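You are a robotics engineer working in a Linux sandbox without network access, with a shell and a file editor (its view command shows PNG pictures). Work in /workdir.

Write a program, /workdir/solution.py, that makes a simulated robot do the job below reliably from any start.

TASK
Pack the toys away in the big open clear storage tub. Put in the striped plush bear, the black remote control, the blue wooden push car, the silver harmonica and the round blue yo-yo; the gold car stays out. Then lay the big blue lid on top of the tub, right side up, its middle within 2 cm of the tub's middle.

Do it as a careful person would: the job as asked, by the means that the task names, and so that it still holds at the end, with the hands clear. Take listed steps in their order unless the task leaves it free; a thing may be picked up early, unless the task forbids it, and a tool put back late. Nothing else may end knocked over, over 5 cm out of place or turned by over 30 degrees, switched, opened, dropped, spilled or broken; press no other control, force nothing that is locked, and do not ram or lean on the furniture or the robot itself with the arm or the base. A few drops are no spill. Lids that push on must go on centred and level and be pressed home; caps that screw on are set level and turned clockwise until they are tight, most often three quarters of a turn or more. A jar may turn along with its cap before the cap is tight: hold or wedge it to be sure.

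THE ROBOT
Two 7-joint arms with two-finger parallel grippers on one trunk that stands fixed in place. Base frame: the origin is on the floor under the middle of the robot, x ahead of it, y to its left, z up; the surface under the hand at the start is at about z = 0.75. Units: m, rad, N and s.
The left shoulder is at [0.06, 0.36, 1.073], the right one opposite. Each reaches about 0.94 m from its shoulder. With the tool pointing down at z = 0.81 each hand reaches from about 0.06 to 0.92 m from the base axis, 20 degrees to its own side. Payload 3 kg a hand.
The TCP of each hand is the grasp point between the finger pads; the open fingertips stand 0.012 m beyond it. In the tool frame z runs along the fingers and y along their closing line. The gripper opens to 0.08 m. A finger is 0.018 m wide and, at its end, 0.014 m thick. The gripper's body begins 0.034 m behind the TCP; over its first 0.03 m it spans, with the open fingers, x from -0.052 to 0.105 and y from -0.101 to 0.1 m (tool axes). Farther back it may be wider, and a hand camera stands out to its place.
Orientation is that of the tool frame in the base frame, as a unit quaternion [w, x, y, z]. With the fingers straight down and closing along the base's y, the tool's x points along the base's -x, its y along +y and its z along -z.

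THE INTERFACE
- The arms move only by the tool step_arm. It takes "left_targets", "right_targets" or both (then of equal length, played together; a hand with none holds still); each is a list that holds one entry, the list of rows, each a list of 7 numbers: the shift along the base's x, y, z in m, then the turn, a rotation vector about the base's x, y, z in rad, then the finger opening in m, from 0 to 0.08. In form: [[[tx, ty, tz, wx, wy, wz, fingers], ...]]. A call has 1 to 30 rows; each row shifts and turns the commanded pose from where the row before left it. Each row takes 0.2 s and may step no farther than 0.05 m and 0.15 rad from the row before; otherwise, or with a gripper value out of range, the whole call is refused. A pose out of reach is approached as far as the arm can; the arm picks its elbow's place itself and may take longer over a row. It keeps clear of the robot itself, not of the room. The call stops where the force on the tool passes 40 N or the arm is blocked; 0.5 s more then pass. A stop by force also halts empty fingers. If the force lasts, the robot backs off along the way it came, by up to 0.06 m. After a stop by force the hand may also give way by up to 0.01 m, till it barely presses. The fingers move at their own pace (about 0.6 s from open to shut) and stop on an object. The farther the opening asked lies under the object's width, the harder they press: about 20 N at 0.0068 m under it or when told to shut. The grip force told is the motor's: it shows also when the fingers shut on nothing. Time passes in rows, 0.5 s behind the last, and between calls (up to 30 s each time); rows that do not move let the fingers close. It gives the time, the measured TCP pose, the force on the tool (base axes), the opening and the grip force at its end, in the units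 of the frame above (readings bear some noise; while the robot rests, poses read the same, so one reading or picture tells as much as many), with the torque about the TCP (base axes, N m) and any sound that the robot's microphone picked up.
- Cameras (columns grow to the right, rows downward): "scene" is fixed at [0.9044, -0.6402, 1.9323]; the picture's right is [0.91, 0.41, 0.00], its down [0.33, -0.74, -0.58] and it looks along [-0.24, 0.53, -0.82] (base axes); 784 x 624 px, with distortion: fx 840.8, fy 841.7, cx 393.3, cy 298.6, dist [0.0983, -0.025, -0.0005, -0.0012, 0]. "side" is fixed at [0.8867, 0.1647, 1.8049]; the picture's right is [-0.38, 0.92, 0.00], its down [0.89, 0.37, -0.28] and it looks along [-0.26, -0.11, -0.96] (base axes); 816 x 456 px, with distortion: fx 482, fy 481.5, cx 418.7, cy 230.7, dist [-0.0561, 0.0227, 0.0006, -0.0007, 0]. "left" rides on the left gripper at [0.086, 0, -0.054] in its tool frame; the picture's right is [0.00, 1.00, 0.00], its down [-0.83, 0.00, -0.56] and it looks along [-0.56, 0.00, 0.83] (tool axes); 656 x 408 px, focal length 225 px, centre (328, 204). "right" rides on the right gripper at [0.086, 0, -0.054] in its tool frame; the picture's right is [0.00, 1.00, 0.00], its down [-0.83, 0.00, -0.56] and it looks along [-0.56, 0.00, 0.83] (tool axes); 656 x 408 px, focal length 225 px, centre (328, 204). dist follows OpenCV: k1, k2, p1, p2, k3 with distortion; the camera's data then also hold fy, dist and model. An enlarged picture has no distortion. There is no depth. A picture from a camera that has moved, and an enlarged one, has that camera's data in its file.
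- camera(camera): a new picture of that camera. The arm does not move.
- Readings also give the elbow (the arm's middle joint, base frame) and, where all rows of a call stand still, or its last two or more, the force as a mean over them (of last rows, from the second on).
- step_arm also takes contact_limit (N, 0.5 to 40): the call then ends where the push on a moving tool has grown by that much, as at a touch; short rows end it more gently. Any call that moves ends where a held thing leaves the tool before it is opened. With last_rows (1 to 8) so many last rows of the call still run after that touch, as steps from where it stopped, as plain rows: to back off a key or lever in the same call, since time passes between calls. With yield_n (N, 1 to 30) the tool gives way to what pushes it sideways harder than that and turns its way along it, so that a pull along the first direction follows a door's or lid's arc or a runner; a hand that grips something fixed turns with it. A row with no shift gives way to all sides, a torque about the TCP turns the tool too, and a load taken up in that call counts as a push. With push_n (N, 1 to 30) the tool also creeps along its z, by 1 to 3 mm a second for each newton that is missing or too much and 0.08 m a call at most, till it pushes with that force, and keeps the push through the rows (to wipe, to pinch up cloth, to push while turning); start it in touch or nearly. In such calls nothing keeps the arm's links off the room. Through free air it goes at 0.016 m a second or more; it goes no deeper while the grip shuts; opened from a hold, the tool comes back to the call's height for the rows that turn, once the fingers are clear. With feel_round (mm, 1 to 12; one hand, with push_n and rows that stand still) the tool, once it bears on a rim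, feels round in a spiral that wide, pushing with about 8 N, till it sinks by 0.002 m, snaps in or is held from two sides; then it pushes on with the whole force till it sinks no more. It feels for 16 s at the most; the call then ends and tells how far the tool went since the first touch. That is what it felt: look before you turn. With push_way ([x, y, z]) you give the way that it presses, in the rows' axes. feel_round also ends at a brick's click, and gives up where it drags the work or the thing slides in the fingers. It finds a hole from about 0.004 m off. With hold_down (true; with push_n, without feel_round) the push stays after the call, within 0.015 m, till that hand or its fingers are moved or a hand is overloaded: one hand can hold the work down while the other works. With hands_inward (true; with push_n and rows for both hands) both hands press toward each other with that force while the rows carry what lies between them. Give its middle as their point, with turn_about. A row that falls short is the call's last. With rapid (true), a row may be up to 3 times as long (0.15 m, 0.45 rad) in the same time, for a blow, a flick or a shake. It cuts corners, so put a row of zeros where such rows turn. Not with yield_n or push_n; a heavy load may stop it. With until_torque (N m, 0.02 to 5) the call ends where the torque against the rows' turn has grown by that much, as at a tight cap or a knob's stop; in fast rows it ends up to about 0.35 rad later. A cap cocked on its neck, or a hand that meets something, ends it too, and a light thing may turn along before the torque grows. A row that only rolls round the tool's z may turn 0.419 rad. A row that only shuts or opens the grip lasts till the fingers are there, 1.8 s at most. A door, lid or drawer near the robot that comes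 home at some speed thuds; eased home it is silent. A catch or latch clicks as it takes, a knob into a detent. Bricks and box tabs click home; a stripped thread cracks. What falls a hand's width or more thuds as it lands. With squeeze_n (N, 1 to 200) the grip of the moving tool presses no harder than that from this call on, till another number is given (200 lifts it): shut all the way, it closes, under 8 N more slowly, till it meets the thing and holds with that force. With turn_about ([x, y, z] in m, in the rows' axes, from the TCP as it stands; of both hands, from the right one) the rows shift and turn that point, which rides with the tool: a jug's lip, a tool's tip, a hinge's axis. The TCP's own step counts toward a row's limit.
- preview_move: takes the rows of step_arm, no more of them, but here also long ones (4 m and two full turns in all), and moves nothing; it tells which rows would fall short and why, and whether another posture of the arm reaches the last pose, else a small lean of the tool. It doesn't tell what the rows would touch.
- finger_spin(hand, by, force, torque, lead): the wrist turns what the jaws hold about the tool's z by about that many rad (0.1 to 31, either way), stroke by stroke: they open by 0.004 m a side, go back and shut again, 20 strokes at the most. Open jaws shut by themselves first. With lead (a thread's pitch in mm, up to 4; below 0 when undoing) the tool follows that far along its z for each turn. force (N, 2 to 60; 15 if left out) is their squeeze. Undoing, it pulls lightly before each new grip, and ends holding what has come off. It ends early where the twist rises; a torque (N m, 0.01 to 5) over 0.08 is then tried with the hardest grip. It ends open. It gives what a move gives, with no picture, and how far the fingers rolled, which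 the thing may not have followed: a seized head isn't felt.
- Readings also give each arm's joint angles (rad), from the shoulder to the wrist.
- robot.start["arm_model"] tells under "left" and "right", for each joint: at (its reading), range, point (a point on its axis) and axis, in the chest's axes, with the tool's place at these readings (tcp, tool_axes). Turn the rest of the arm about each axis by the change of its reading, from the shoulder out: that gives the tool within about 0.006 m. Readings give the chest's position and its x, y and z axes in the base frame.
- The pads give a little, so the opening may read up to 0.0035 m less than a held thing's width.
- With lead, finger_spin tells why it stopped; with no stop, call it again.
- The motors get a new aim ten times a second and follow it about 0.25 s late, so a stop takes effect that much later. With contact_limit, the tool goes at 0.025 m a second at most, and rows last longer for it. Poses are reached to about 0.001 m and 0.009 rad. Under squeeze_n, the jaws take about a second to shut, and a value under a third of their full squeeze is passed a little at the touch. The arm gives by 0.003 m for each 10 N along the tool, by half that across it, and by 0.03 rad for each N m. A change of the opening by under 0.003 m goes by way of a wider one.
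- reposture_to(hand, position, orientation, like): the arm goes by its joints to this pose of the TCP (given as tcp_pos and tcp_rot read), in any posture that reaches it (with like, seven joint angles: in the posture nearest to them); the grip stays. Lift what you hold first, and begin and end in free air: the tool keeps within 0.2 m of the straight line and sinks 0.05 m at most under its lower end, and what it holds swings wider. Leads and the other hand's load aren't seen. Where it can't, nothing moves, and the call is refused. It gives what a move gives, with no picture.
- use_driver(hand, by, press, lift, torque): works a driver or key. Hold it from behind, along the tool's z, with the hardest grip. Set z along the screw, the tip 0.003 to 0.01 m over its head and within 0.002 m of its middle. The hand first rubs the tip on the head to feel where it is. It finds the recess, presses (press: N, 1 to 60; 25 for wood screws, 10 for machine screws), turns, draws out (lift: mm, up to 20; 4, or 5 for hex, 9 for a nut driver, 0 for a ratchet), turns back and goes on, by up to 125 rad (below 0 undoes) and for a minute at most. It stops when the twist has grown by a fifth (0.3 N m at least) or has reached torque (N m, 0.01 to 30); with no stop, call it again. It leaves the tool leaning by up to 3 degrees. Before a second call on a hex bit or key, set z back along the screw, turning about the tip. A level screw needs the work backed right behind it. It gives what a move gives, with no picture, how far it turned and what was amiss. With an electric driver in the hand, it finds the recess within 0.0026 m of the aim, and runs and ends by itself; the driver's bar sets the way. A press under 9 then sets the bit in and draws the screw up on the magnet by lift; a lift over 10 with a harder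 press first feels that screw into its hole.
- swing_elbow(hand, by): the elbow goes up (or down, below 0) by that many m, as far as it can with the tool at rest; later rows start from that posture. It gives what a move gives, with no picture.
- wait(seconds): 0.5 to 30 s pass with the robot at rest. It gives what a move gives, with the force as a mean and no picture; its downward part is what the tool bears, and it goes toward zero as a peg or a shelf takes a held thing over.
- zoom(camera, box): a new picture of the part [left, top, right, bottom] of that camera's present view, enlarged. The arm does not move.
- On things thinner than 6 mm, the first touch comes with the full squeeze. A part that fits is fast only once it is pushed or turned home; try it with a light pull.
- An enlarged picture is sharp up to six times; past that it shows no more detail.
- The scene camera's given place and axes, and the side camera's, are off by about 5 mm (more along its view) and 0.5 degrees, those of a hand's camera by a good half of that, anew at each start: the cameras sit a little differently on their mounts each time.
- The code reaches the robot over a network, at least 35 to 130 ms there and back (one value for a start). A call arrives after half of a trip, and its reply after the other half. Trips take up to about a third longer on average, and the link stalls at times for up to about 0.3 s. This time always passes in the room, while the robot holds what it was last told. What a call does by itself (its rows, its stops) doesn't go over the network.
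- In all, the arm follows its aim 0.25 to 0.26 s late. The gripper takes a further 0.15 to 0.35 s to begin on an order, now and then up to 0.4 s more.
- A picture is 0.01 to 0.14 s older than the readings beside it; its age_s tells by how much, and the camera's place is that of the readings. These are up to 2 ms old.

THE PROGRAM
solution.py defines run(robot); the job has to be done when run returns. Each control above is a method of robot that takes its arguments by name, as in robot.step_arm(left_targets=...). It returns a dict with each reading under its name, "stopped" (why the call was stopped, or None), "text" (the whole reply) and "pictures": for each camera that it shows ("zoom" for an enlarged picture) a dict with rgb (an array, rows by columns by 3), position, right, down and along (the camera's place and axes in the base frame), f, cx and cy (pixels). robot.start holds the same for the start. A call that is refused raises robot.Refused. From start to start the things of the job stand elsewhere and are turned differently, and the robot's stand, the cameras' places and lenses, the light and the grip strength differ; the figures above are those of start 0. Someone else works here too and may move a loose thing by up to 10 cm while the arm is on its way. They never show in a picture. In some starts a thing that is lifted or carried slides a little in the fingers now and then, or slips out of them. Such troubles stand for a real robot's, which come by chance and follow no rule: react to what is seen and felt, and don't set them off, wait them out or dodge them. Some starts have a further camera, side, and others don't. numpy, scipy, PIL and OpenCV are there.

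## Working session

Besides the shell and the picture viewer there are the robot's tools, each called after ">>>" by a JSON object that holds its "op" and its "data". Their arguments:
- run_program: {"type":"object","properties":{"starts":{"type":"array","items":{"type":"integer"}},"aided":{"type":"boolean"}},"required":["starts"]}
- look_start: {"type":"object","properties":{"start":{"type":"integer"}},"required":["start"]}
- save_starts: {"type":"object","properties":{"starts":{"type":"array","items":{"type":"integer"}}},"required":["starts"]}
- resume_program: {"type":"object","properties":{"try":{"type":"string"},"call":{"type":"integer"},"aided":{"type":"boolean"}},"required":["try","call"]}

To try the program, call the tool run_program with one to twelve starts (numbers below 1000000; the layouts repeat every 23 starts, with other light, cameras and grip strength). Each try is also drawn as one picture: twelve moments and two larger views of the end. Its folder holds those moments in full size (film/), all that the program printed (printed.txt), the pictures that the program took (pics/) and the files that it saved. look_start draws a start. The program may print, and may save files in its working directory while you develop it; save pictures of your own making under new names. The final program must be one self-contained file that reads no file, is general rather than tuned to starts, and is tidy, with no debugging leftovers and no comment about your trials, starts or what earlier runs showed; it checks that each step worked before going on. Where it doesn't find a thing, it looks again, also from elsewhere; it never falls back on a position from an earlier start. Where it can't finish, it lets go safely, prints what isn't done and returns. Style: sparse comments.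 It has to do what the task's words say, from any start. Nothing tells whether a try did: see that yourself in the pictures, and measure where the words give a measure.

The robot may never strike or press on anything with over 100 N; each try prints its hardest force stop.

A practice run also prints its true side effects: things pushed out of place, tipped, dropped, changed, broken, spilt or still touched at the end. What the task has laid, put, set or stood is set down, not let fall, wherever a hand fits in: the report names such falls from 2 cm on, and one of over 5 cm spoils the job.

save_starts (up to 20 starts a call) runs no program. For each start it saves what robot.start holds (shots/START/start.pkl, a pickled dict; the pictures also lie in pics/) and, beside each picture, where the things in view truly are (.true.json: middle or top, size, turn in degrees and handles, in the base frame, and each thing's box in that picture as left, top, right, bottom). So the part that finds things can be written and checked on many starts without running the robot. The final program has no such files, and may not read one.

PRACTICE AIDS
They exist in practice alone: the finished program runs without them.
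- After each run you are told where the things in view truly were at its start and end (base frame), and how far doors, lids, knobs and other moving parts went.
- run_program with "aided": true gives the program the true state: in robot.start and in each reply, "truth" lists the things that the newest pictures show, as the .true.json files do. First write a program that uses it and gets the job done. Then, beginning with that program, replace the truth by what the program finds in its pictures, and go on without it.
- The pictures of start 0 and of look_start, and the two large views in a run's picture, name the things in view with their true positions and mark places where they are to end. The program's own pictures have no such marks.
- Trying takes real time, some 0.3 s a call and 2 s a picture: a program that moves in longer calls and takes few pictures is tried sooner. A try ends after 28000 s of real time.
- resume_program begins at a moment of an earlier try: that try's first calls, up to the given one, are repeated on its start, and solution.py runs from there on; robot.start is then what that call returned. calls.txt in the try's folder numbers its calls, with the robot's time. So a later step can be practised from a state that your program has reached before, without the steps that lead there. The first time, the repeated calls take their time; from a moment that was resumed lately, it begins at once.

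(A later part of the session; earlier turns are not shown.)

View /workdir/runs/099_start477/film.png

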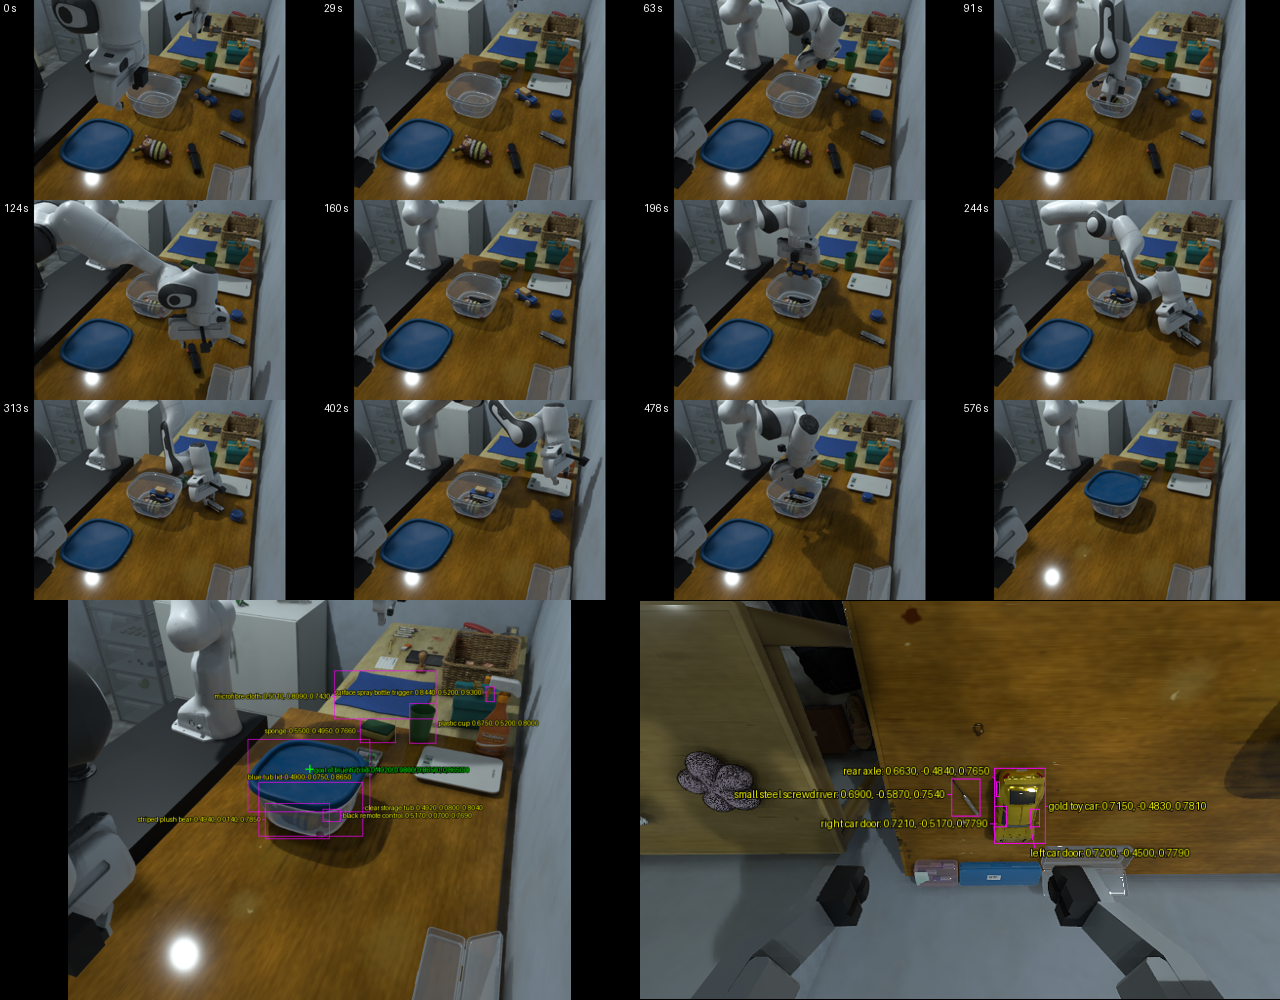

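```bash
cd /workdir && python3 - <<'E'
import glob,re
for d in sorted(glob.glob('runs/099_*')+glob.glob('runs/100_*')):
    L=[l.split() for l in open(d+'/calls.txt') if l.strip()]
    names=[l[3] for l in L]
    waits=[i for i,n in enumerate(names) if n=='wait']
    dbl=[(i+1,L[i][1]) for i in waits if i+1<len(names) and names[i+1]=='wait']
    extra=[' '.join(l) for l in L if len(l)>4]
    print(d,len(L),'waits',len(waits),'double',dbl,extra[:6])
E
sed -n 1,420p solution.py
```

```text
runs/099_start439 186 waits 5 double [] []
runs/099_start442 165 waits 7 double [(112, '271.9')] []
runs/099_start444 237 waits 5 double [] []
runs/099_start445 184 waits 5 double [] []
runs/099_start446 164 waits 5 double [] []
runs/099_start447 203 waits 5 double [] []
runs/099_start456 189 waits 5 double [] []
runs/099_start461 195 waits 5 double [] []
runs/099_start466 233 waits 9 double [(159, '366.1'), (191, '429.4')] []
runs/099_start475 226 waits 5 double [] []
runs/099_start477 251 waits 7 double [(197, '463.8')] []
runs/099_start480 196 waits 5 double [] []
runs/100_start448 177 waits 7 double [(95, '238.3')] []
runs/100_start449 220 waits 5 double [] []
runs/100_start450 203 waits 5 double [] []
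runs/100_start451 153 waits 5 double [] []
runs/100_start460 168 waits 5 double [] []
runs/100_start463 201 waits 5 double [] []
runs/100_start464 180 waits 5 double [] []
runs/100_start476 190 waits 6 double [] []
runs/100_start478 234 waits 5 double [] []
runs/100_start481 195 waits 5 double [] []
runs/100_start528 204 waits 6 double [] []
"""Pack five toys into the clear tub and lay the blue lid on it."""
from collections import Counter
from contextlib import suppress
from dataclasses import dataclass, replace
from functools import cached_property, lru_cache
from itertools import product

import cv2
import numpy as np
from scipy.ndimage import gaussian_filter1d
from scipy.optimize import least_squares
from scipy.spatial.transform import Rotation

TABLE = 0.75
SIDES = {"left": 1, "right": -1}
OTHER = {"left": "right", "right": "left"}
SHOULDER = {side: np.array([0.06, 0.36 * s, 1.073]) for side, s in SIDES.items()}
WRIST_REACH = 0.7165
OPEN = 0.08
UP = np.array([0.0, 0.0, 1.0])
DOWN = np.diag([-1.0, 1.0, -1.0, 1.0])
DEG = np.pi / 180


class Halt(Exception):
    """A move or a check went wrong, so the step is begun anew."""


class GiveUp(Exception):
    """The job cannot be finished."""


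# ---------------------------------------------------------------- poses (4 x 4)

def shift(x=0.0, y=0.0, z=0.0):
    pose = np.eye(4)
    pose[:3, 3] = x, y, z
    return pose


def turn(x=0.0, y=0.0, z=0.0):
    pose = np.eye(4)
    pose[:3, :3] = cv2.Rodrigues(np.array([x, y, z], float))[0]
    return pose


def on_table(x, y, yaw, height=0.0):
    return shift(x, y, TABLE + height) @ turn(z=yaw)


def at_height(pose, z):
    return shift(z=z - pose[2, 3]) @ pose


def apply(pose, points):
    return np.asarray(points) @ pose[:3, :3].T + pose[:3, 3]


def yaw_of(pose):
    return np.arctan2(pose[1, 0], pose[0, 0])


def wrap(angle, period=2 * np.pi):
    return (angle + period / 2) % period - period / 2


def rotvec(pose):
    return Rotation.from_matrix(pose[:3, :3]).as_rotvec()


def gap(a, b):
    return np.linalg.norm(a[:2, 3] - b[:2, 3])


def unit(vector):
    return vector / max(np.linalg.norm(vector), 1e-9)


def lean_and_yaw(side, tool):
    """Split a tool pose into its lean and a yaw that is unwrapped to suit the last joint."""
    axis = np.array([tool[1, 2], -tool[0, 2], 0.0])
    lean = unit(axis) * np.arccos(np.clip(-tool[2, 2], -1, 1))
    out = tool[:2, 3] - SHOULDER[side][:2]
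    middle = np.arctan2(out[1], out[0]) - SIDES[side] * np.pi / 4
    twist = wrap(yaw_of(turn(*-lean) @ tool @ DOWN) - middle)
    return lean, middle + twist, twist


def wrist_of(side, tool, rise=0.0):
    along = tool[:3, 2]
    flange = tool[:3, 3] - 0.207 * along
    back = SHOULDER[side] + rise * UP - flange
    return flange + 0.088 * unit(back - along * (back @ along))


def reachable(side, tool, spare=0.0):
    stretch = np.linalg.norm(wrist_of(side, tool) - SHOULDER[side])
    if not 0.23 < stretch < WRIST_REACH - spare:
        return False
    outward = tool[:2, 2] @ unit(tool[:2, 3] - SHOULDER[side][:2])
    if outward > 0.25 + stretch:
        return False
    return abs(lean_and_yaw(side, tool)[2]) < 2.6


# ---------------------------------------------------------------- shapes

def box_skin(centre, half, step):
    axes = [np.linspace(-1, 1, max(2, int(np.ceil(2 * h / step)) + 1)) for h in half]
    grid = np.stack(np.meshgrid(*axes), -1).reshape(-1, 3)
    return grid[np.abs(grid).max(1) == 1] * half + centre


def block(centre, half, powers=(10, 10), axis=2):
    """Points on a superellipsoid, which ranges from a ball (powers 2, 2) over a drum to a box."""
    cube = box_skin(np.zeros(3), half, 0.003) / half
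    a, b, c = np.abs(np.roll(cube, 2 - axis, 1)).T
    n, m = powers
    return cube / (((a ** n + b ** n) ** (m / n) + c ** m) ** (1 / m))[:, None] * half + centre


# The upright flanks of glossy things mirror the table, so they have colours of their own.
GLOSSY = {"black": "black flank", "steel": "steel flank"}
KEYS = ("orange", "black flank")


class Part:
    """A convex piece of one colour."""

    def __init__(self, colour, skin):
        self.colour, self.skin = colour, skin
        self.low, self.high = skin.min(0), skin.max(0)
        ways = box_skin(np.zeros(3), np.ones(3), 0.2)
        self.hull = skin[np.unique((skin @ ways.T).argmax(0))]


@dataclass(frozen=True)
class Grip:
    """Where the TCP goes on a thing, the width there and the closing line's turn. A risky grip only draws it nearer."""
    x: float
    z: float
    width: float
    angle: float = 0.0
    y: float = 0.0
    risk: float = 0.0
    leeway: float = 0.007


def underside(points, cell):
    points = points[np.argsort(points[:, 2])]
    return points[np.unique(np.round(points[:, :2] / cell), axis=0, return_index=True)[1]]


class Shape:
    """A thing in one way of lying: x along it, the origin under its middle.

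    The first part bears the others. Perches are places along x where a fingertip may bear on it.
    The period is the turn, in degrees, after which it looks the same.
    """

    def __init__(self, pieces, grips=(), perches=(0.0,), roll=0, period=360):
        pieces = [(colour, apply(turn(x=roll * DEG), skin)) for colour, skin in pieces]
        body = np.vstack([skin for colour, skin in pieces if colour not in KEYS])
        low, high = body.min(0), body.max(0)
        self.parts = []
        for colour, skin in pieces:
            skin = skin - (0, (low[1] + high[1]) / 2, low[2])
            if colour in GLOSSY:
                self.parts += [Part(colour, skin[skin[:, 2] > skin[:, 2].max() - 0.005]), Part(GLOSSY[colour], skin)]
            else:
                self.parts.append(Part(colour, skin))
        self.grips, self.perches, self.period, self.round = grips, perches, period, period == 0
        self.skin = np.vstack([part.skin for part in self.parts])
        self.hull = np.vstack([part.hull for part in self.parts])
        self.height = high[2] - low[2]
        self.middle = np.array([0, 0, self.height / 2])
        self.sole = underside(self.skin, 0.005)
        self.keys_take_load = np.ptp(self.skin[:, 2]) > self.height + 0.002


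@dataclass(eq=False)
class Item:
    """The first shape is the usual one. The berth is along and across the tub, with the bear's wall below 0.

    The lead is how far ahead of its middle a fingertip can drag it without its tipping or rolling.
    """
    name: str
    shapes: list
    berth: tuple = ()
    soft: bool = False
    lead: float = np.inf


def bear_shapes():
    body = block((0.002, 0, 0.0315), (0.052, 0.035, 0.0315), (2, 3), 0)
    pieces = []
    for colour, start, end in (("white", -0.0065, 0.005), ("fur", -1, -0.0065), ("wool", 0.005, 1)):
        band = body[(body[:, 0] > start - 0.003) & (body[:, 0] < end + 0.003)]
        pieces.append((colour, np.clip(band, (start, -1, -1), (end, 1, 1))))
    grips = [Grip(x, 0.038, 0.066, risk=2 * (x != 0)) for x in (0.0, -0.025, 0.025)]
    return [Shape(pieces, grips, (-0.04, 0.04))]


def remote_shapes():
    """Its keys are on one face of its front half, and no finger may come on that face or its opposite."""
    pieces = [("black", block((-0.037, 0, 0.0155), (0.023, 0.0145, 0.0155), (4, 20))),
              ("black", block((0.022, 0, 0.0155), (0.037, 0.012, 0.014))),
              ("orange", block((-0.032, -0.0158, 0.0165), (0.008, 0.0027, 0.007))),
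              ("black flank", block((-0.002, -0.0138, 0.0165), (0.007, 0.0027, 0.007)))]
    rear = [Grip(0.024, 0.022, 0.024), Grip(0.046, 0.022, 0.024, risk=2)]
    past_keys = [replace(grip, width=0.029) for grip in rear] + [Grip(-0.037, 0.022, 0.031, risk=3)]
    return ([Shape(pieces, rear, (0.0, -0.024, 0.024, -0.044, 0.046), roll) for roll in (0, 180)]
            + [Shape(pieces, past_keys, (0.03, 0.048), roll) for roll in (90, -90)])


CABIN = -0.009


def car_shapes():
    pieces = [("blue", block((0, 0, 0.024), (0.0625, 0.02, 0.015))),
              ("tan", block((CABIN, 0, 0.0505), (0.0285, 0.018, 0.0115), (8, 8)))]
    pieces += [("tan", block((x, y, 0.016), (0.016, 0.005, 0.016), (2, 10), 1))
               for x, y in product((-0.038, 0.038), (-0.026, 0.026))]
    upright = [Grip(-0.002, 0.054, 0.037), Grip(CABIN, 0.055, 0.057, np.pi / 2)]
    upright += [Grip(CABIN, 0.058, 0.057, np.pi / 2, y, 2 + 60 * abs(y)) for y in (-0.018, -0.009, 0.009, 0.018)]
    upright += [Grip(x, 0.058, 0.037, risk=2) for x in (-0.03, 0.013)]
    upright += [Grip(x, 0.032, 0.062, risk=2) for x in (-0.044, 0.044)]
    shapes = [Shape(pieces, upright, (-0.053, 0.045))]
    for s in (1, -1):
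        ends = [Grip(x, 0.046, 0.039, y=s * 0.0115, risk=2) for x in (-0.05, 0.042)]
        shapes.append(Shape(pieces, [Grip(0.0, 0.042, 0.053, y=-s * 0.0045)] + ends, roll=s * 90))
    ends = [Grip(x, 0.048, 0.062, risk=2) for x in (-0.04, 0.04)]
    return shapes + [Shape(pieces, [Grip(0.0, 0.044, 0.04)] + ends, roll=180)]


def harmonica_shapes():
    pieces = [("steel", block((0, 0, 0.0105), (0.051, 0.014, 0.0105), (20, 10)))]
    perches = (0.0, -0.022, 0.022, -0.042, 0.042)
    return [Shape(pieces, [Grip(x, z, width, risk=2 * (x != 0)) for x in (0.0, -0.034, 0.034)], perches, roll, 180)
            for roll, z, width in ((0, 0.018, 0.028), (90, 0.021, 0.022))]


def yoyo_shapes():
    pieces = [("blue", block((0, 0, z), (0.0275, 0.0275, 0.0085), (2, 3))) for z in (0.0085, 0.0275)]
    # Pinched too far short of its middle, it squirts away.
    flat = [Grip(x, 0.029, 0.055, risk=risk, leeway=min(0.007, 0.0195 - x))
            for x, risk in ((0.0, 0), (0.006, 2), (0.01, 2.6), (0.013, 3.6), (0.0145, 4.8), (0.016, 6.5), (0.0175, 10))]
    on_edge = [Grip(0.0, 0.036, 0.036)] + [Grip(x, 0.036, 0.036, risk=2) for x in (-0.014, 0.014)]
    return [Shape(pieces, flat, (0.0, 0.008, 0.014, 0.019), period=0), Shape(pieces, on_edge, roll=90, period=180)]


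BEAR = Item("plush bear", bear_shapes(), (0.0, -0.062), soft=True, lead=-0.038)
REMOTE = Item("remote control", remote_shapes(), (-0.034, 0.006))
CAR = Item("push car", car_shapes(), (-0.014, 0.057))
HARMONICA = Item("harmonica", harmonica_shapes(), (-0.036, 0.006))
YOYO = Item("yo-yo", yoyo_shapes(), (0.058, -0.006), lead=0.002)
TOYS = (BEAR, REMOTE, CAR, HARMONICA, YOYO)

TUB_RIM, TUB_HEIGHT, TUB_FLOOR = 0.1205, 0.108, 0.004
TUB_WALL, TUB_TAPER = 0.0975, 0.182
HEADROOM = 0.096
LID_BEAD, LID_SEAT = 0.1212, 0.100


def squircle(half, z, count=96, power=3.08):
    angle = np.linspace(0, 2 * np.pi, count, endpoint=False)
    c, s = np.cos(angle), np.sin(angle)
    radius = half / (np.abs(c) ** power + np.abs(s) ** power) ** (1 / power)
    return np.column_stack([radius * c, radius * s, np.full(count, z)])


TUB = Shape([("milky", np.vstack([squircle(0.099, 0), squircle(0.123, TUB_HEIGHT)]))])
LID_RINGS = (0.1269, 0), (0.1259, 0.0115), (0.122, 0.014), (0.117, 0.014), (0.112, 0.014)
LID_SHAPE = Shape([("azure", np.vstack([squircle(half, z, 160) for half, z in LID_RINGS]))], period=90)
LID = Item("lid", [LID_SHAPE])

# Sections of a finger: tool z, and how far its two faces lie outside the pad.
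FINGER = ((0.012, 0, 0.014), (0.004, 0, 0.015), (-0.006, 0, 0.016), (-0.015, 0.01, 0.021), (-0.025, 0.01, 0.026))


@lru_cache(maxsize=None)
def hand_skin(opening):
    """Points on the fingers, the gripper's body, its camera and the wrist, in the tool frame."""
    lens = shift(0.0925, 0, -0.066) @ turn(y=-34 * DEG)
    stalk = shift(0.055, 0, -0.086) @ turn(y=-20 * DEG)
    skins = [box_skin((0, 0, -0.073), (0.021, 0.1, 0.038), 0.008),
             box_skin((0, 0, -0.085), (0.031, 0.05, 0.025), 0.012),
             box_skin((-0.038, 0, -0.066), (0.014, 0.016, 0.02), 0.008),
             apply(lens, box_skin((0, 0, 0), (0.012, 0.012, 0.012), 0.008)),
             apply(stalk, box_skin((0, 0, 0), (0.03, 0.005, 0.005), 0.008)),
             box_skin((0, -0.06, -0.135), (0.025, 0.03, 0.02), 0.015)]
    skins += [squircle(0.046, z, 24, 2) for z in np.arange(-0.25, -0.11, 0.015)]
    for s in (-1, 1):
        for z, inner, outer in FINGER:
            centre = (0, s * (opening + inner + outer) / 2, z)
            skins.append(box_skin(centre, (0.0095, (outer - inner) / 2, 0), 0.005))
    return np.unique(np.vstack(skins), axis=0)


@dataclass
class Sighting:
    shape: Shape
    pose: np.ndarray
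    score: float = 0.0

    @property
    def middle(self):
        return apply(self.pose, self.shape.middle)

    @property
    def tilt(self):
        return np.arccos(min(1, self.pose[2, 2]))

    @property
    def bottom(self):
        return apply(self.pose, self.shape.hull)[:, 2].min()

    @property
    def top(self):
        return apply(self.pose, self.shape.hull)[:, 2].max()


# ---------------------------------------------------------------- planning

CELL = 0.002
CORNER = np.array([0.0, -1.0])
GRID = np.stack(np.meshgrid(np.arange(680), np.arange(1000), indexing="ij"), -1) * CELL + CORNER


def disc(radius):
    return cv2.getStructuringElement(cv2.MORPH_ELLIPSE, (2 * int(round(radius)) + 1,) * 2)


def squircle_norm(pose, points, power=3.08):
    local = (points - pose[:2, 3]) @ pose[:2, :2]
    return (np.abs(local) ** power).sum(-1) ** (1 / power)


class Relief:
    """Heights over the table on a fine grid; all that is under a height counts as solid."""

    def __init__(self, z=None):
        self.z = np.zeros(GRID.shape[:2], np.float32) if z is None else z.astype(np.float32)

    def __or__(self, other):
        return Relief(np.maximum(self.z, other.z))

    def index(self, points):
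        cells = np.rint((points[..., :2] - CORNER) / CELL).astype(np.int32)
        return cells[..., 0] * self.z.shape[1] + cells[..., 1]

    def at(self, points):
        return self.z.take(self.index(points), mode="clip")

    def with_thing(self, thing):
        points = apply(thing.pose, thing.shape.skin)
        z = np.zeros_like(self.z)
        np.maximum.at(z.reshape(-1), self.index(points) % z.size, points[:, 2] - TABLE)
        return self | Relief(cv2.morphologyEx(z, cv2.MORPH_CLOSE, disc(2)))

    def with_tub(self, tub):
        i, j = ((tub[:2, 3] - CORNER) / CELL).astype(int)
        window = np.s_[max(0, i - 80):i + 80, max(0, j - 80):j + 80]
        norm = squircle_norm(tub, GRID[window])
        z = np.zeros_like(self.z)
        z[window] = np.clip((norm - TUB_WALL) / TUB_TAPER, TUB_FLOOR, TUB_HEIGHT) * (norm < TUB_RIM + 0.003)
        return self | Relief(z)

    def grown(self, margin):
        return Relief(cv2.dilate(self.z, disc(margin / CELL)))

    def overlap(self, points):
        """How far the deepest of these points lies under the relief."""
        return (self.at(points) + TABLE - points[:, 2]).max(initial=-1.0)

    def sweep(self, points, move):
        return max(self.overlap(points + part * move * (1, 1, 0)) for part in np.linspace(0.07, 1, 14))

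    def hurdle(self, points, move):
        """How far the points that are clear now must rise to stay clear along this level move."""
        return self.sweep(points[self.at(points) + TABLE < points[:, 2] + 0.001], move)

    def landing(self, offsets, spots):
        """The height at which a cloud of points, lowered at each spot, first touches."""
        index = self.index(spots)[:, None] + self.index(offsets[:, :2] + CORNER)
        return (self.z.take(index, mode="clip") - offsets[:, 2].astype(np.float32)).max(1)


@dataclass
class Grasp:
    side: str
    tool: np.ndarray
    held: np.ndarray
    grip: Grip
    opening: float
    cost: float


@dataclass
class Stow:
    tool: np.ndarray
    rest: np.ndarray
    fall: float
    cost: float


# The arm picks its own posture, so the forearm may hang this much lower than reckoned.
SAG = 0.02


def forearm_skin(side, tool):
    """Points round the wrist joint and the forearm, which holds it from the inner side."""
    wrist = wrist_of(side, tool, 0.2)
    inward = SIDES[side] * unit(np.cross(wrist - tool[:3, 3], tool[:3, 2]))
    back = SHOULDER[side] + 0.2 * UP - wrist
    back = unit(back - inward * (back @ inward))
    frame = shift(*wrist)
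    frame[:3, :3] = np.column_stack([back, np.cross(inward, back), inward])
    rings = [squircle(radius, z, 24, 2) for z, radius in zip(np.linspace(-0.055, 0.125, 10), [0.04] + [0.05] * 8 + [0.035])]
    rings += [squircle(0.047, d, 24, 2)[:, ::-1] + (0, 0, 0.08 - 0.35 * d) for d in np.arange(0.02, 0.24, 0.015)]
```

```bash
cd /workdir && grep -n '#' solution.py | cut -c1-170; echo ----; grep -n 'print(\|open(\|import \|truth\|pickle\|imwrite\|np.save\|np.load\|sleep' solution.py; python3 -m pyflakes solution.py 2>&1 | head; grep -n 'wait' solution.py
```

```text
33:# ---------------------------------------------------------------- poses (4 x 4)
106:# ---------------------------------------------------------------- shapes
122:# The upright flanks of glossy things mirror the table, so they have colours of their own.
245:    # Pinched too far short of its middle, it squirts away.
277:# Sections of a finger: tool z, and how far its two faces lie outside the pad.
323:# ---------------------------------------------------------------- planning
407:# The arm picks its own posture, so the forearm may hang this much lower than reckoned.
445:                # A hard thing squares itself to the pads as they shut.
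533:        # A round toy slides off a perch.
610:        # A round thing is gripped anew, and deeper, before it is lifted.
632:# The fingertips come and go this far along the tool, which takes them under the tub's overhang.
648:    # Upright or leaning far, the fingertips bear on plastic and skid, which shoots a round thing away.
695:    # A pinch on a corner would twist the tub.
743:        # The height of a leaning lid is known only roughly, so the fingers feel on down for it.
753:# ---------------------------------------------------------------- cameras
758:# Name, weight, mean and spread of log(R/G), log(B/G) and log brightness against the lit table.
773:# How well each shade speaks for the colour of a part.
888:# ---------------------------------------------------------------- finding the tub
1005:# ---------------------------------------------------------------- finding toys and lid
1040:        # The small orange key tells the remote's ends apart, so it counts more.
1246:    # Glossy flanks mirror the wood, so the steeper views can outvote a slanting one.
1253:        # The broader a thing is, the higher it is taken to be.
1257:    # The wall stands a finger's breadth behind the table.
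1274:# ---------------------------------------------------------------- moving
1407:# ---------------------------------------------------------------- keeping track
1409:# Camera places for the left hand, mirrored for the right: x, y, height, heading and slant.
1630:                # Steel has the colour of the tub's floor, so there it shows only as a change.
1644:        # The lid lies this low only with the rim in its groove, and then it shows where the tub is.
1677:# ---------------------------------------------------------------- the job
1777:        # What can roll out of reach is not lifted at arm's length.
1927:        # The other hand's camera shows how the lid really hangs.
----
2:from collections import Counter
3:from contextlib import suppress
4:from dataclasses import dataclass, replace
5:from functools import cached_property, lru_cache
6:from itertools import product
8:import cv2
9:import numpy as np
10:from scipy.ndimage import gaussian_filter1d
11:from scipy.optimize import least_squares
12:from scipy.spatial.transform import Rotation
1956:        print(f"Stopped, because {trouble}. Not in place:", ", ".join(item.name for item in job.undone()))
1958:        print("The tub is not back in its place.")
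python3.13: No module named pyflakes
1309:        self.reading = self.robot.wait(seconds=0.5)
```

```bash
cd /workdir && wc -l src/* && cat src/g_job.py | head -520
```

```text
  103 src/a_base.py
  217 src/b_models.py
  430 src/c_plan.py
  521 src/d_see.py
  133 src/e_arm.py
  270 src/f_world.py
  287 src/g_job.py
 1961 total


# ---------------------------------------------------------------- the job

class Job:
    def __init__(self, robot):
        self.arms = Arms(robot)
        self.world = World(robot, self.arms)
        self.item = self.grasp = None
        self.tried = []
        self.tries, self.misses, self.draws, self.drags, self.hauls, self.repacks = (Counter() for _ in range(6))
        self.unsighted = set()
        self.hauled = np.zeros(3)

    def undone(self):
        """The toys that are not in the tub below its rim, and the lid unless it lies level and centred on top."""
        world = self.world
        done = [toy for toy, thing in world.packed().items() if thing.top < TABLE + TUB_HEIGHT - 0.004 or self.repacks[toy] > 1]
        lid = world.things.get(LID)
        if lid and gap(lid.pose, world.tub) < 0.011 and abs(lid.pose[2, 3] - TABLE - LID_SEAT) < 0.014 and lid.tilt < 6 * DEG:
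            done.append(LID)
        return [item for item in (*TOYS, LID) if item not in done]

    def work(self):
        """Pack the toys in their order, leaving one for later only if it resists, then lay the lid on."""
        trouble = "it does not come right"
        for _ in range(90):
            try:
                self.world.refresh()
                undone = self.undone()
                if not undone:
                    return
                item = self.item = min(undone, key=lambda item: (item is LID, self.tries[item] // 8))
                self.tries[item] += 1
                if self.tries[item] > (20 if item is LID else 15):
                    break
                self.cover() if item is LID else self.pack(item)
            except Halt as halt:
                trouble = str(halt)
                self.recover()
        raise GiveUp(trouble)

    def recover(self):
        """Set down what is still held where it was taken from, and lift the hand."""
        if not self.grasp:
            return
        arms, side, home = self.arms, self.grasp.side, self.grasp.tool
        with suppress(Halt):
            arms.park(OTHER[side])
            if arms.holds(side) and gap(arms.aim[side], home) > 0.012:
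                self.carry(self.item, *arms.route(side, shift(z=0.06) @ home), stride=0.02)
        if arms.holds(side):
            arms.feel(side, at_height(arms.aim[side], home[2, 3]))
        self.let_go(self.grasp.opening)

    def let_go(self, opening):
        arms, side, self.grasp = self.arms, self.grasp.side, None
        arms.set_fingers(side, opening)
        here = arms.aim[side]
        arms.follow({side: [at_height(here, max(here[2, 3] + 0.03, TABLE + 0.15))]}, 0.015)

    def take(self, item, grasp):
        """Lower the hand round the thing, watching that it stays put, and grip it. Gives the grasp as made."""
        arms, world, side = self.arms, self.world, grasp.side
        self.tried.append(grasp.tool)
        self.misses[item] += 1
        for confirmed in (False, True):
            arms.reach(side, shift(z=0.1) @ grasp.tool)
            thing, seen = world.things[item], world.recheck(item, side)
            if seen.score < SEEN or gap(seen.pose, thing.pose) > 0.015:
                world.lose(item, thing.middle)
                raise Halt(f"the {item.name} is not where it was")
            world.things[item] = seen
            if drift(thing, seen) > 0.02:
                raise Halt(f"the {item.name} lies otherwise")
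            grasp = self.grasp = replace(grasp, tool=seen.pose @ np.linalg.inv(thing.pose) @ grasp.tool)
            arms.opening[side] = grasp.opening
            arms.go(side, shift(z=0.06) @ grasp.tool)
            if arms.feel(side, grasp.tool, 3.5) > grasp.grip.leeway:
                world.lose(item, seen.middle)
                raise Halt(f"the fingers do not get round the {item.name}")
            if confirmed:
                break
            late = world.recheck(item, side)
            if late.score > 0.35 and drift(seen, late) < 0.014:
                break
            self.let_go(grasp.opening)
        arms.ease(side)
        arms.set_fingers(side, 0.0, 10 if grasp.grip.risk else 200)
        world.lose(item, seen.middle)
        if not -(0.05 if item.soft else 0.009) < arms.width(side) - grasp.grip.width < 0.007:
            raise Halt(f"the {item.name} is not gripped")
        self.misses[item] = 0
        return grasp

    def pack(self, toy):
        world = self.world
        thing = world.things[toy]
        self.repacks[toy] += toy in world.packed()
        others = world.obstacles(toy)
        options = grasps(toy, thing, others, self.tried)
        plan = plan_stow(toy, thing, options, Packer(world.tub, world.packed(toy)))
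        # What can roll out of reach is not lifted at arm's length.
        far = toy is YOYO and min(np.linalg.norm((thing.middle - joint)[:2]) for joint in SHOULDER.values()) > 0.83
        draw = None
        if not plan or self.draws[toy] < 2 and (far or plan[0].cost > 3 or plan[1].cost > 0.045 or plan[1].fall > 0.018):
            draw = plan_draw(thing, options, others, world.tub)
        if draw and plan and np.linalg.norm(draw[1]) < 0.015:
            draw = None
        awkward = (draw or plan)[0].cost + 2 * self.misses[toy] ** 2 if draw or plan else np.inf
        if awkward > 8 and toy not in world.packed() and self.make_room(toy, awkward / 2):
            return
        if draw:
            grasp = self.take(toy, draw[0])
            if thing.shape.round and grasp.grip.x > 0.008:
                self.deepen(toy, grasp)
            self.draw(toy, grasp, *draw[1:])
        elif plan:
            self.stow(toy, thing.shape, self.take(toy, plan[0]), plan[1])
        else:
            world.lose(toy, thing.middle)
            raise Halt(f"there is no way to grip the {toy.name}")

    def make_room(self, toy, limit):
        """Slide the toy clear, or else the tub aside, if that costs less than the limit; tells whether it was done."""
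        world = self.world
        thing = world.things[toy]
        on_top = toy is not REMOTE or world.shows_key(thing)
        drag = plan_drag(toy, thing, world.obstacles(toy), world.tub, self.tried, on_top)
        if drag and drag[0].cost * 2 ** self.drags[toy] < limit:
            self.drag(toy, *drag, on_top)
            return True
        room = limit > 8 and self.hauls[toy] < 2 and plan_room(toy, thing, world.obstacles(toy, tub=False), world.tub, limit)
        if room:
            self.hauls[toy] += 1
            self.haul(*room)
        return bool(room)

    def carry(self, item, *waypoints, stride, escort=None):
        """Move what is held, noting where it is in case it slips. The escort is a route for the other hand."""
        side = self.grasp.side
        try:
            self.arms.go_both({side: waypoints, OTHER[side]: escort} if escort else {side: waypoints}, stride)
        finally:
            self.world.lose(item, (self.arms.pose(side) @ self.grasp.held)[:3, 3])

    def deepen(self, toy, grasp):
        """A round thing pinched short of its middle squirts out when lifted, so slide it in and grip it again."""
        arms, side = self.arms, grasp.side
        short = (grasp.tool - grasp.tool @ grasp.held)[:2, 3]
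        self.carry(toy, shift(*0.75 * short) @ grasp.tool, stride=0.006)
        arms.set_fingers(side, grasp.opening)
        arms.go(side, grasp.tool, stride=0.006)
        arms.set_fingers(side, 0.0, 20)
        if not arms.holds(side):
            raise Halt(f"the {toy.name} is not gripped")

    def draw(self, toy, grasp, move, lift):
        """Shift the toy to where it can be gripped better."""
        goal = shift(*move) @ grasp.tool
        self.carry(toy, shift(z=lift) @ grasp.tool, at_height(goal, grasp.tool[2, 3] + lift), stride=0.012)
        self.arms.feel(grasp.side, shift(z=-0.002) @ goal)
        self.let_go(grasp.opening)
        self.draws[toy] += 1

    def drag(self, toy, press, move, on_top):
        """Slide a toy clear with the shut fingertips, which bear lightly on its top or push its end."""
        arms, side = self.arms, press.side
        self.tried.append(press.tool)
        self.misses[toy] = 0
        self.drags[toy] += 1
        hover, over = shift(z=0.11) @ press.tool, shift(z=0.008) @ press.tool
        arms.reach(side, hover)
        self.grasp = press
        self.world.lose(toy, (press.tool @ press.held)[:3, 3] + move / 2)
        arms.set_fingers(side, 0.0, 10)
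        arms.go(side, at_height(over @ PORCH, hover[2, 3]), shift(z=0.04) @ over @ PORCH, stride=0.02)
        left = arms.feel(side, shift(z=-0.015 * on_top) @ press.tool, 2, via=[over @ PORCH, over])
        if on_top and 0.004 < left < 0.04:
            arms.follow({side: [shift(*move) @ arms.aim[side]]}, 0.004, push_n=4, push_way=[0, 0, -1])
        elif not on_top and left < 0.004:
            arms.feel(side, shift(*move + 0.01 * unit(move)) @ press.tool, 5)
        arms.back_off(side, PORCH)
        self.let_go(0.0)

    def haul(self, pinch, move):
        """Slide the tub by its rim, and see how far it went."""
        arms, world, side = self.arms, self.world, pinch.side
        before = world.tub
        arms.reach(side, shift(z=0.12) @ pinch.tool)
        if not world.track_tub([world.shoot(side)]) or gap(before, world.tub) > 0.008:
            raise Halt("the tub is not where it was")
        arms.opening[side] = pinch.opening
        arms.go(side, shift(z=0.035) @ pinch.tool)
        if arms.feel(side, pinch.tool, 3.5) < pinch.grip.leeway:
            arms.set_fingers(side, 0.0, 10)
            arms.feel(side, shift(*move) @ arms.aim[side], 12)
        self.grasp = pinch
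        self.let_go(pinch.opening)
        world.inspect()
        self.hauled += (world.tub - before)[:3, 3]

    def put_tub_back(self):
        while np.linalg.norm(self.hauled) > 0.015 and self.hauls[LID] < 3:
            self.hauls[LID] += 1
            pinch = plan_haul(self.world.tub, self.world.obstacles(None, tub=False), -self.hauled)
            if pinch:
                self.haul(pinch, -self.hauled)

    def doubt_tub(self, item):
        """What is held can hide the tub, so put it down for a proper look, but only once."""
        if item not in self.unsighted:
            self.unsighted.add(item)
            raise Halt("the tub is not where it was")

    def stow(self, toy, shape, grasp, stow):
        arms, world, side = self.arms, self.world, grasp.side
        high = TABLE + 0.14 + grasp.grip.z
        self.carry(toy, at_height(grasp.tool, high), at_height(stow.tool, high), stride=0.03)
        for margin in (0.0, 0.004, 0.008):
            held = Sighting(shape, arms.pose(side) @ grasp.held)
            if not world.track_tub([world.shoot(side)], [held]):
                self.doubt_tub(toy)
            stow = Packer(world.tub, world.packed(), margin).best(toy, shape, grasp)
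            if not stow:
                break
            self.carry(toy, at_height(stow.tool, high - 0.01), stride=0.02)
            left = arms.feel(side, shift(z=-0.001) @ stow.tool)
            if not arms.holds(side):
                raise Halt(f"the {toy.name} slipped")
            if left < 0.009 + 2 * margin:
                self.let_go(release_opening(toy, grasp.grip))
                world.put(toy, Sighting(shape, stow.rest))
                return
            self.carry(toy, at_height(arms.aim[side], high), stride=0.02)
        raise Halt(f"there is no room for the {toy.name}")

    def cover(self):
        arms, world = self.arms, self.world
        self.put_tub_back()
        lying = world.things[LID].pose
        grasp, seat = plan_lid(lying, world.tub, world.obstacles(LID), self.tried)
        side, other = grasp.side, OTHER[grasp.side]
        arms.park(other)
        arms.unwind(other)
        grasp = self.take(LID, grasp)
        held = sagging(grasp.held)
        level = on_table(*lying[:2, 3], yaw_of(lying)) @ np.linalg.inv(held)
        over = shift(z=0.045) @ world.tub @ seat @ np.linalg.inv(held)
        x, y = world.tub[:2, 3] + (-0.03, 0.29 * SIDES[other])
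        watch = looking_from(x, y, 0.33, SIDES[side] * 80 * DEG, 52 * DEG)
        self.carry(LID, at_height(grasp.tool, TRAVEL), at_height(level, TRAVEL), over, stride=0.02, escort=[watch])
        # The other hand's camera shows how the lid really hangs.
        for above in (0.03, 0.018, -0.003):
            view, tool = world.shoot(other), arms.pose(side)
            lid = fit_held_lid(view, tool, held)
            if lid.score < SEEN:
                raise Halt("the lid is not in the hand")
            if above < 0.03:
                world.track_tub([view], [lid])
            elif not world.find_tub([view], [lid]):
                self.doubt_tub(LID)
            held = np.linalg.inv(tool) @ lid.pose
            goal = shift(z=above) @ world.tub @ seat @ np.linalg.inv(held)
            if above > 0:
                self.carry(LID, goal, stride=0.009)
        if arms.feel(side, goal, 3) > 0.018:
            raise Halt("the lid does not go down on the tub")
        self.let_go(0.03)
        world.put(LID, Sighting(LID_SHAPE, world.tub @ seat))
        world.track_tub([world.shoot(other)])


def run(robot):
    job = Job(robot)
    try:
        job.work()
    except (GiveUp, robot.Refused) as trouble:
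        job.recover()
        with suppress(Halt, GiveUp):
            job.put_tub_back()
        print(f"Stopped, because {trouble}. Not in place:", ", ".join(item.name for item in job.undone()))
    if np.linalg.norm(job.hauled) > 0.04:
        print("The tub is not back in its place.")
    for side in SIDES:
        with suppress(Halt):
            job.arms.park(side)
```

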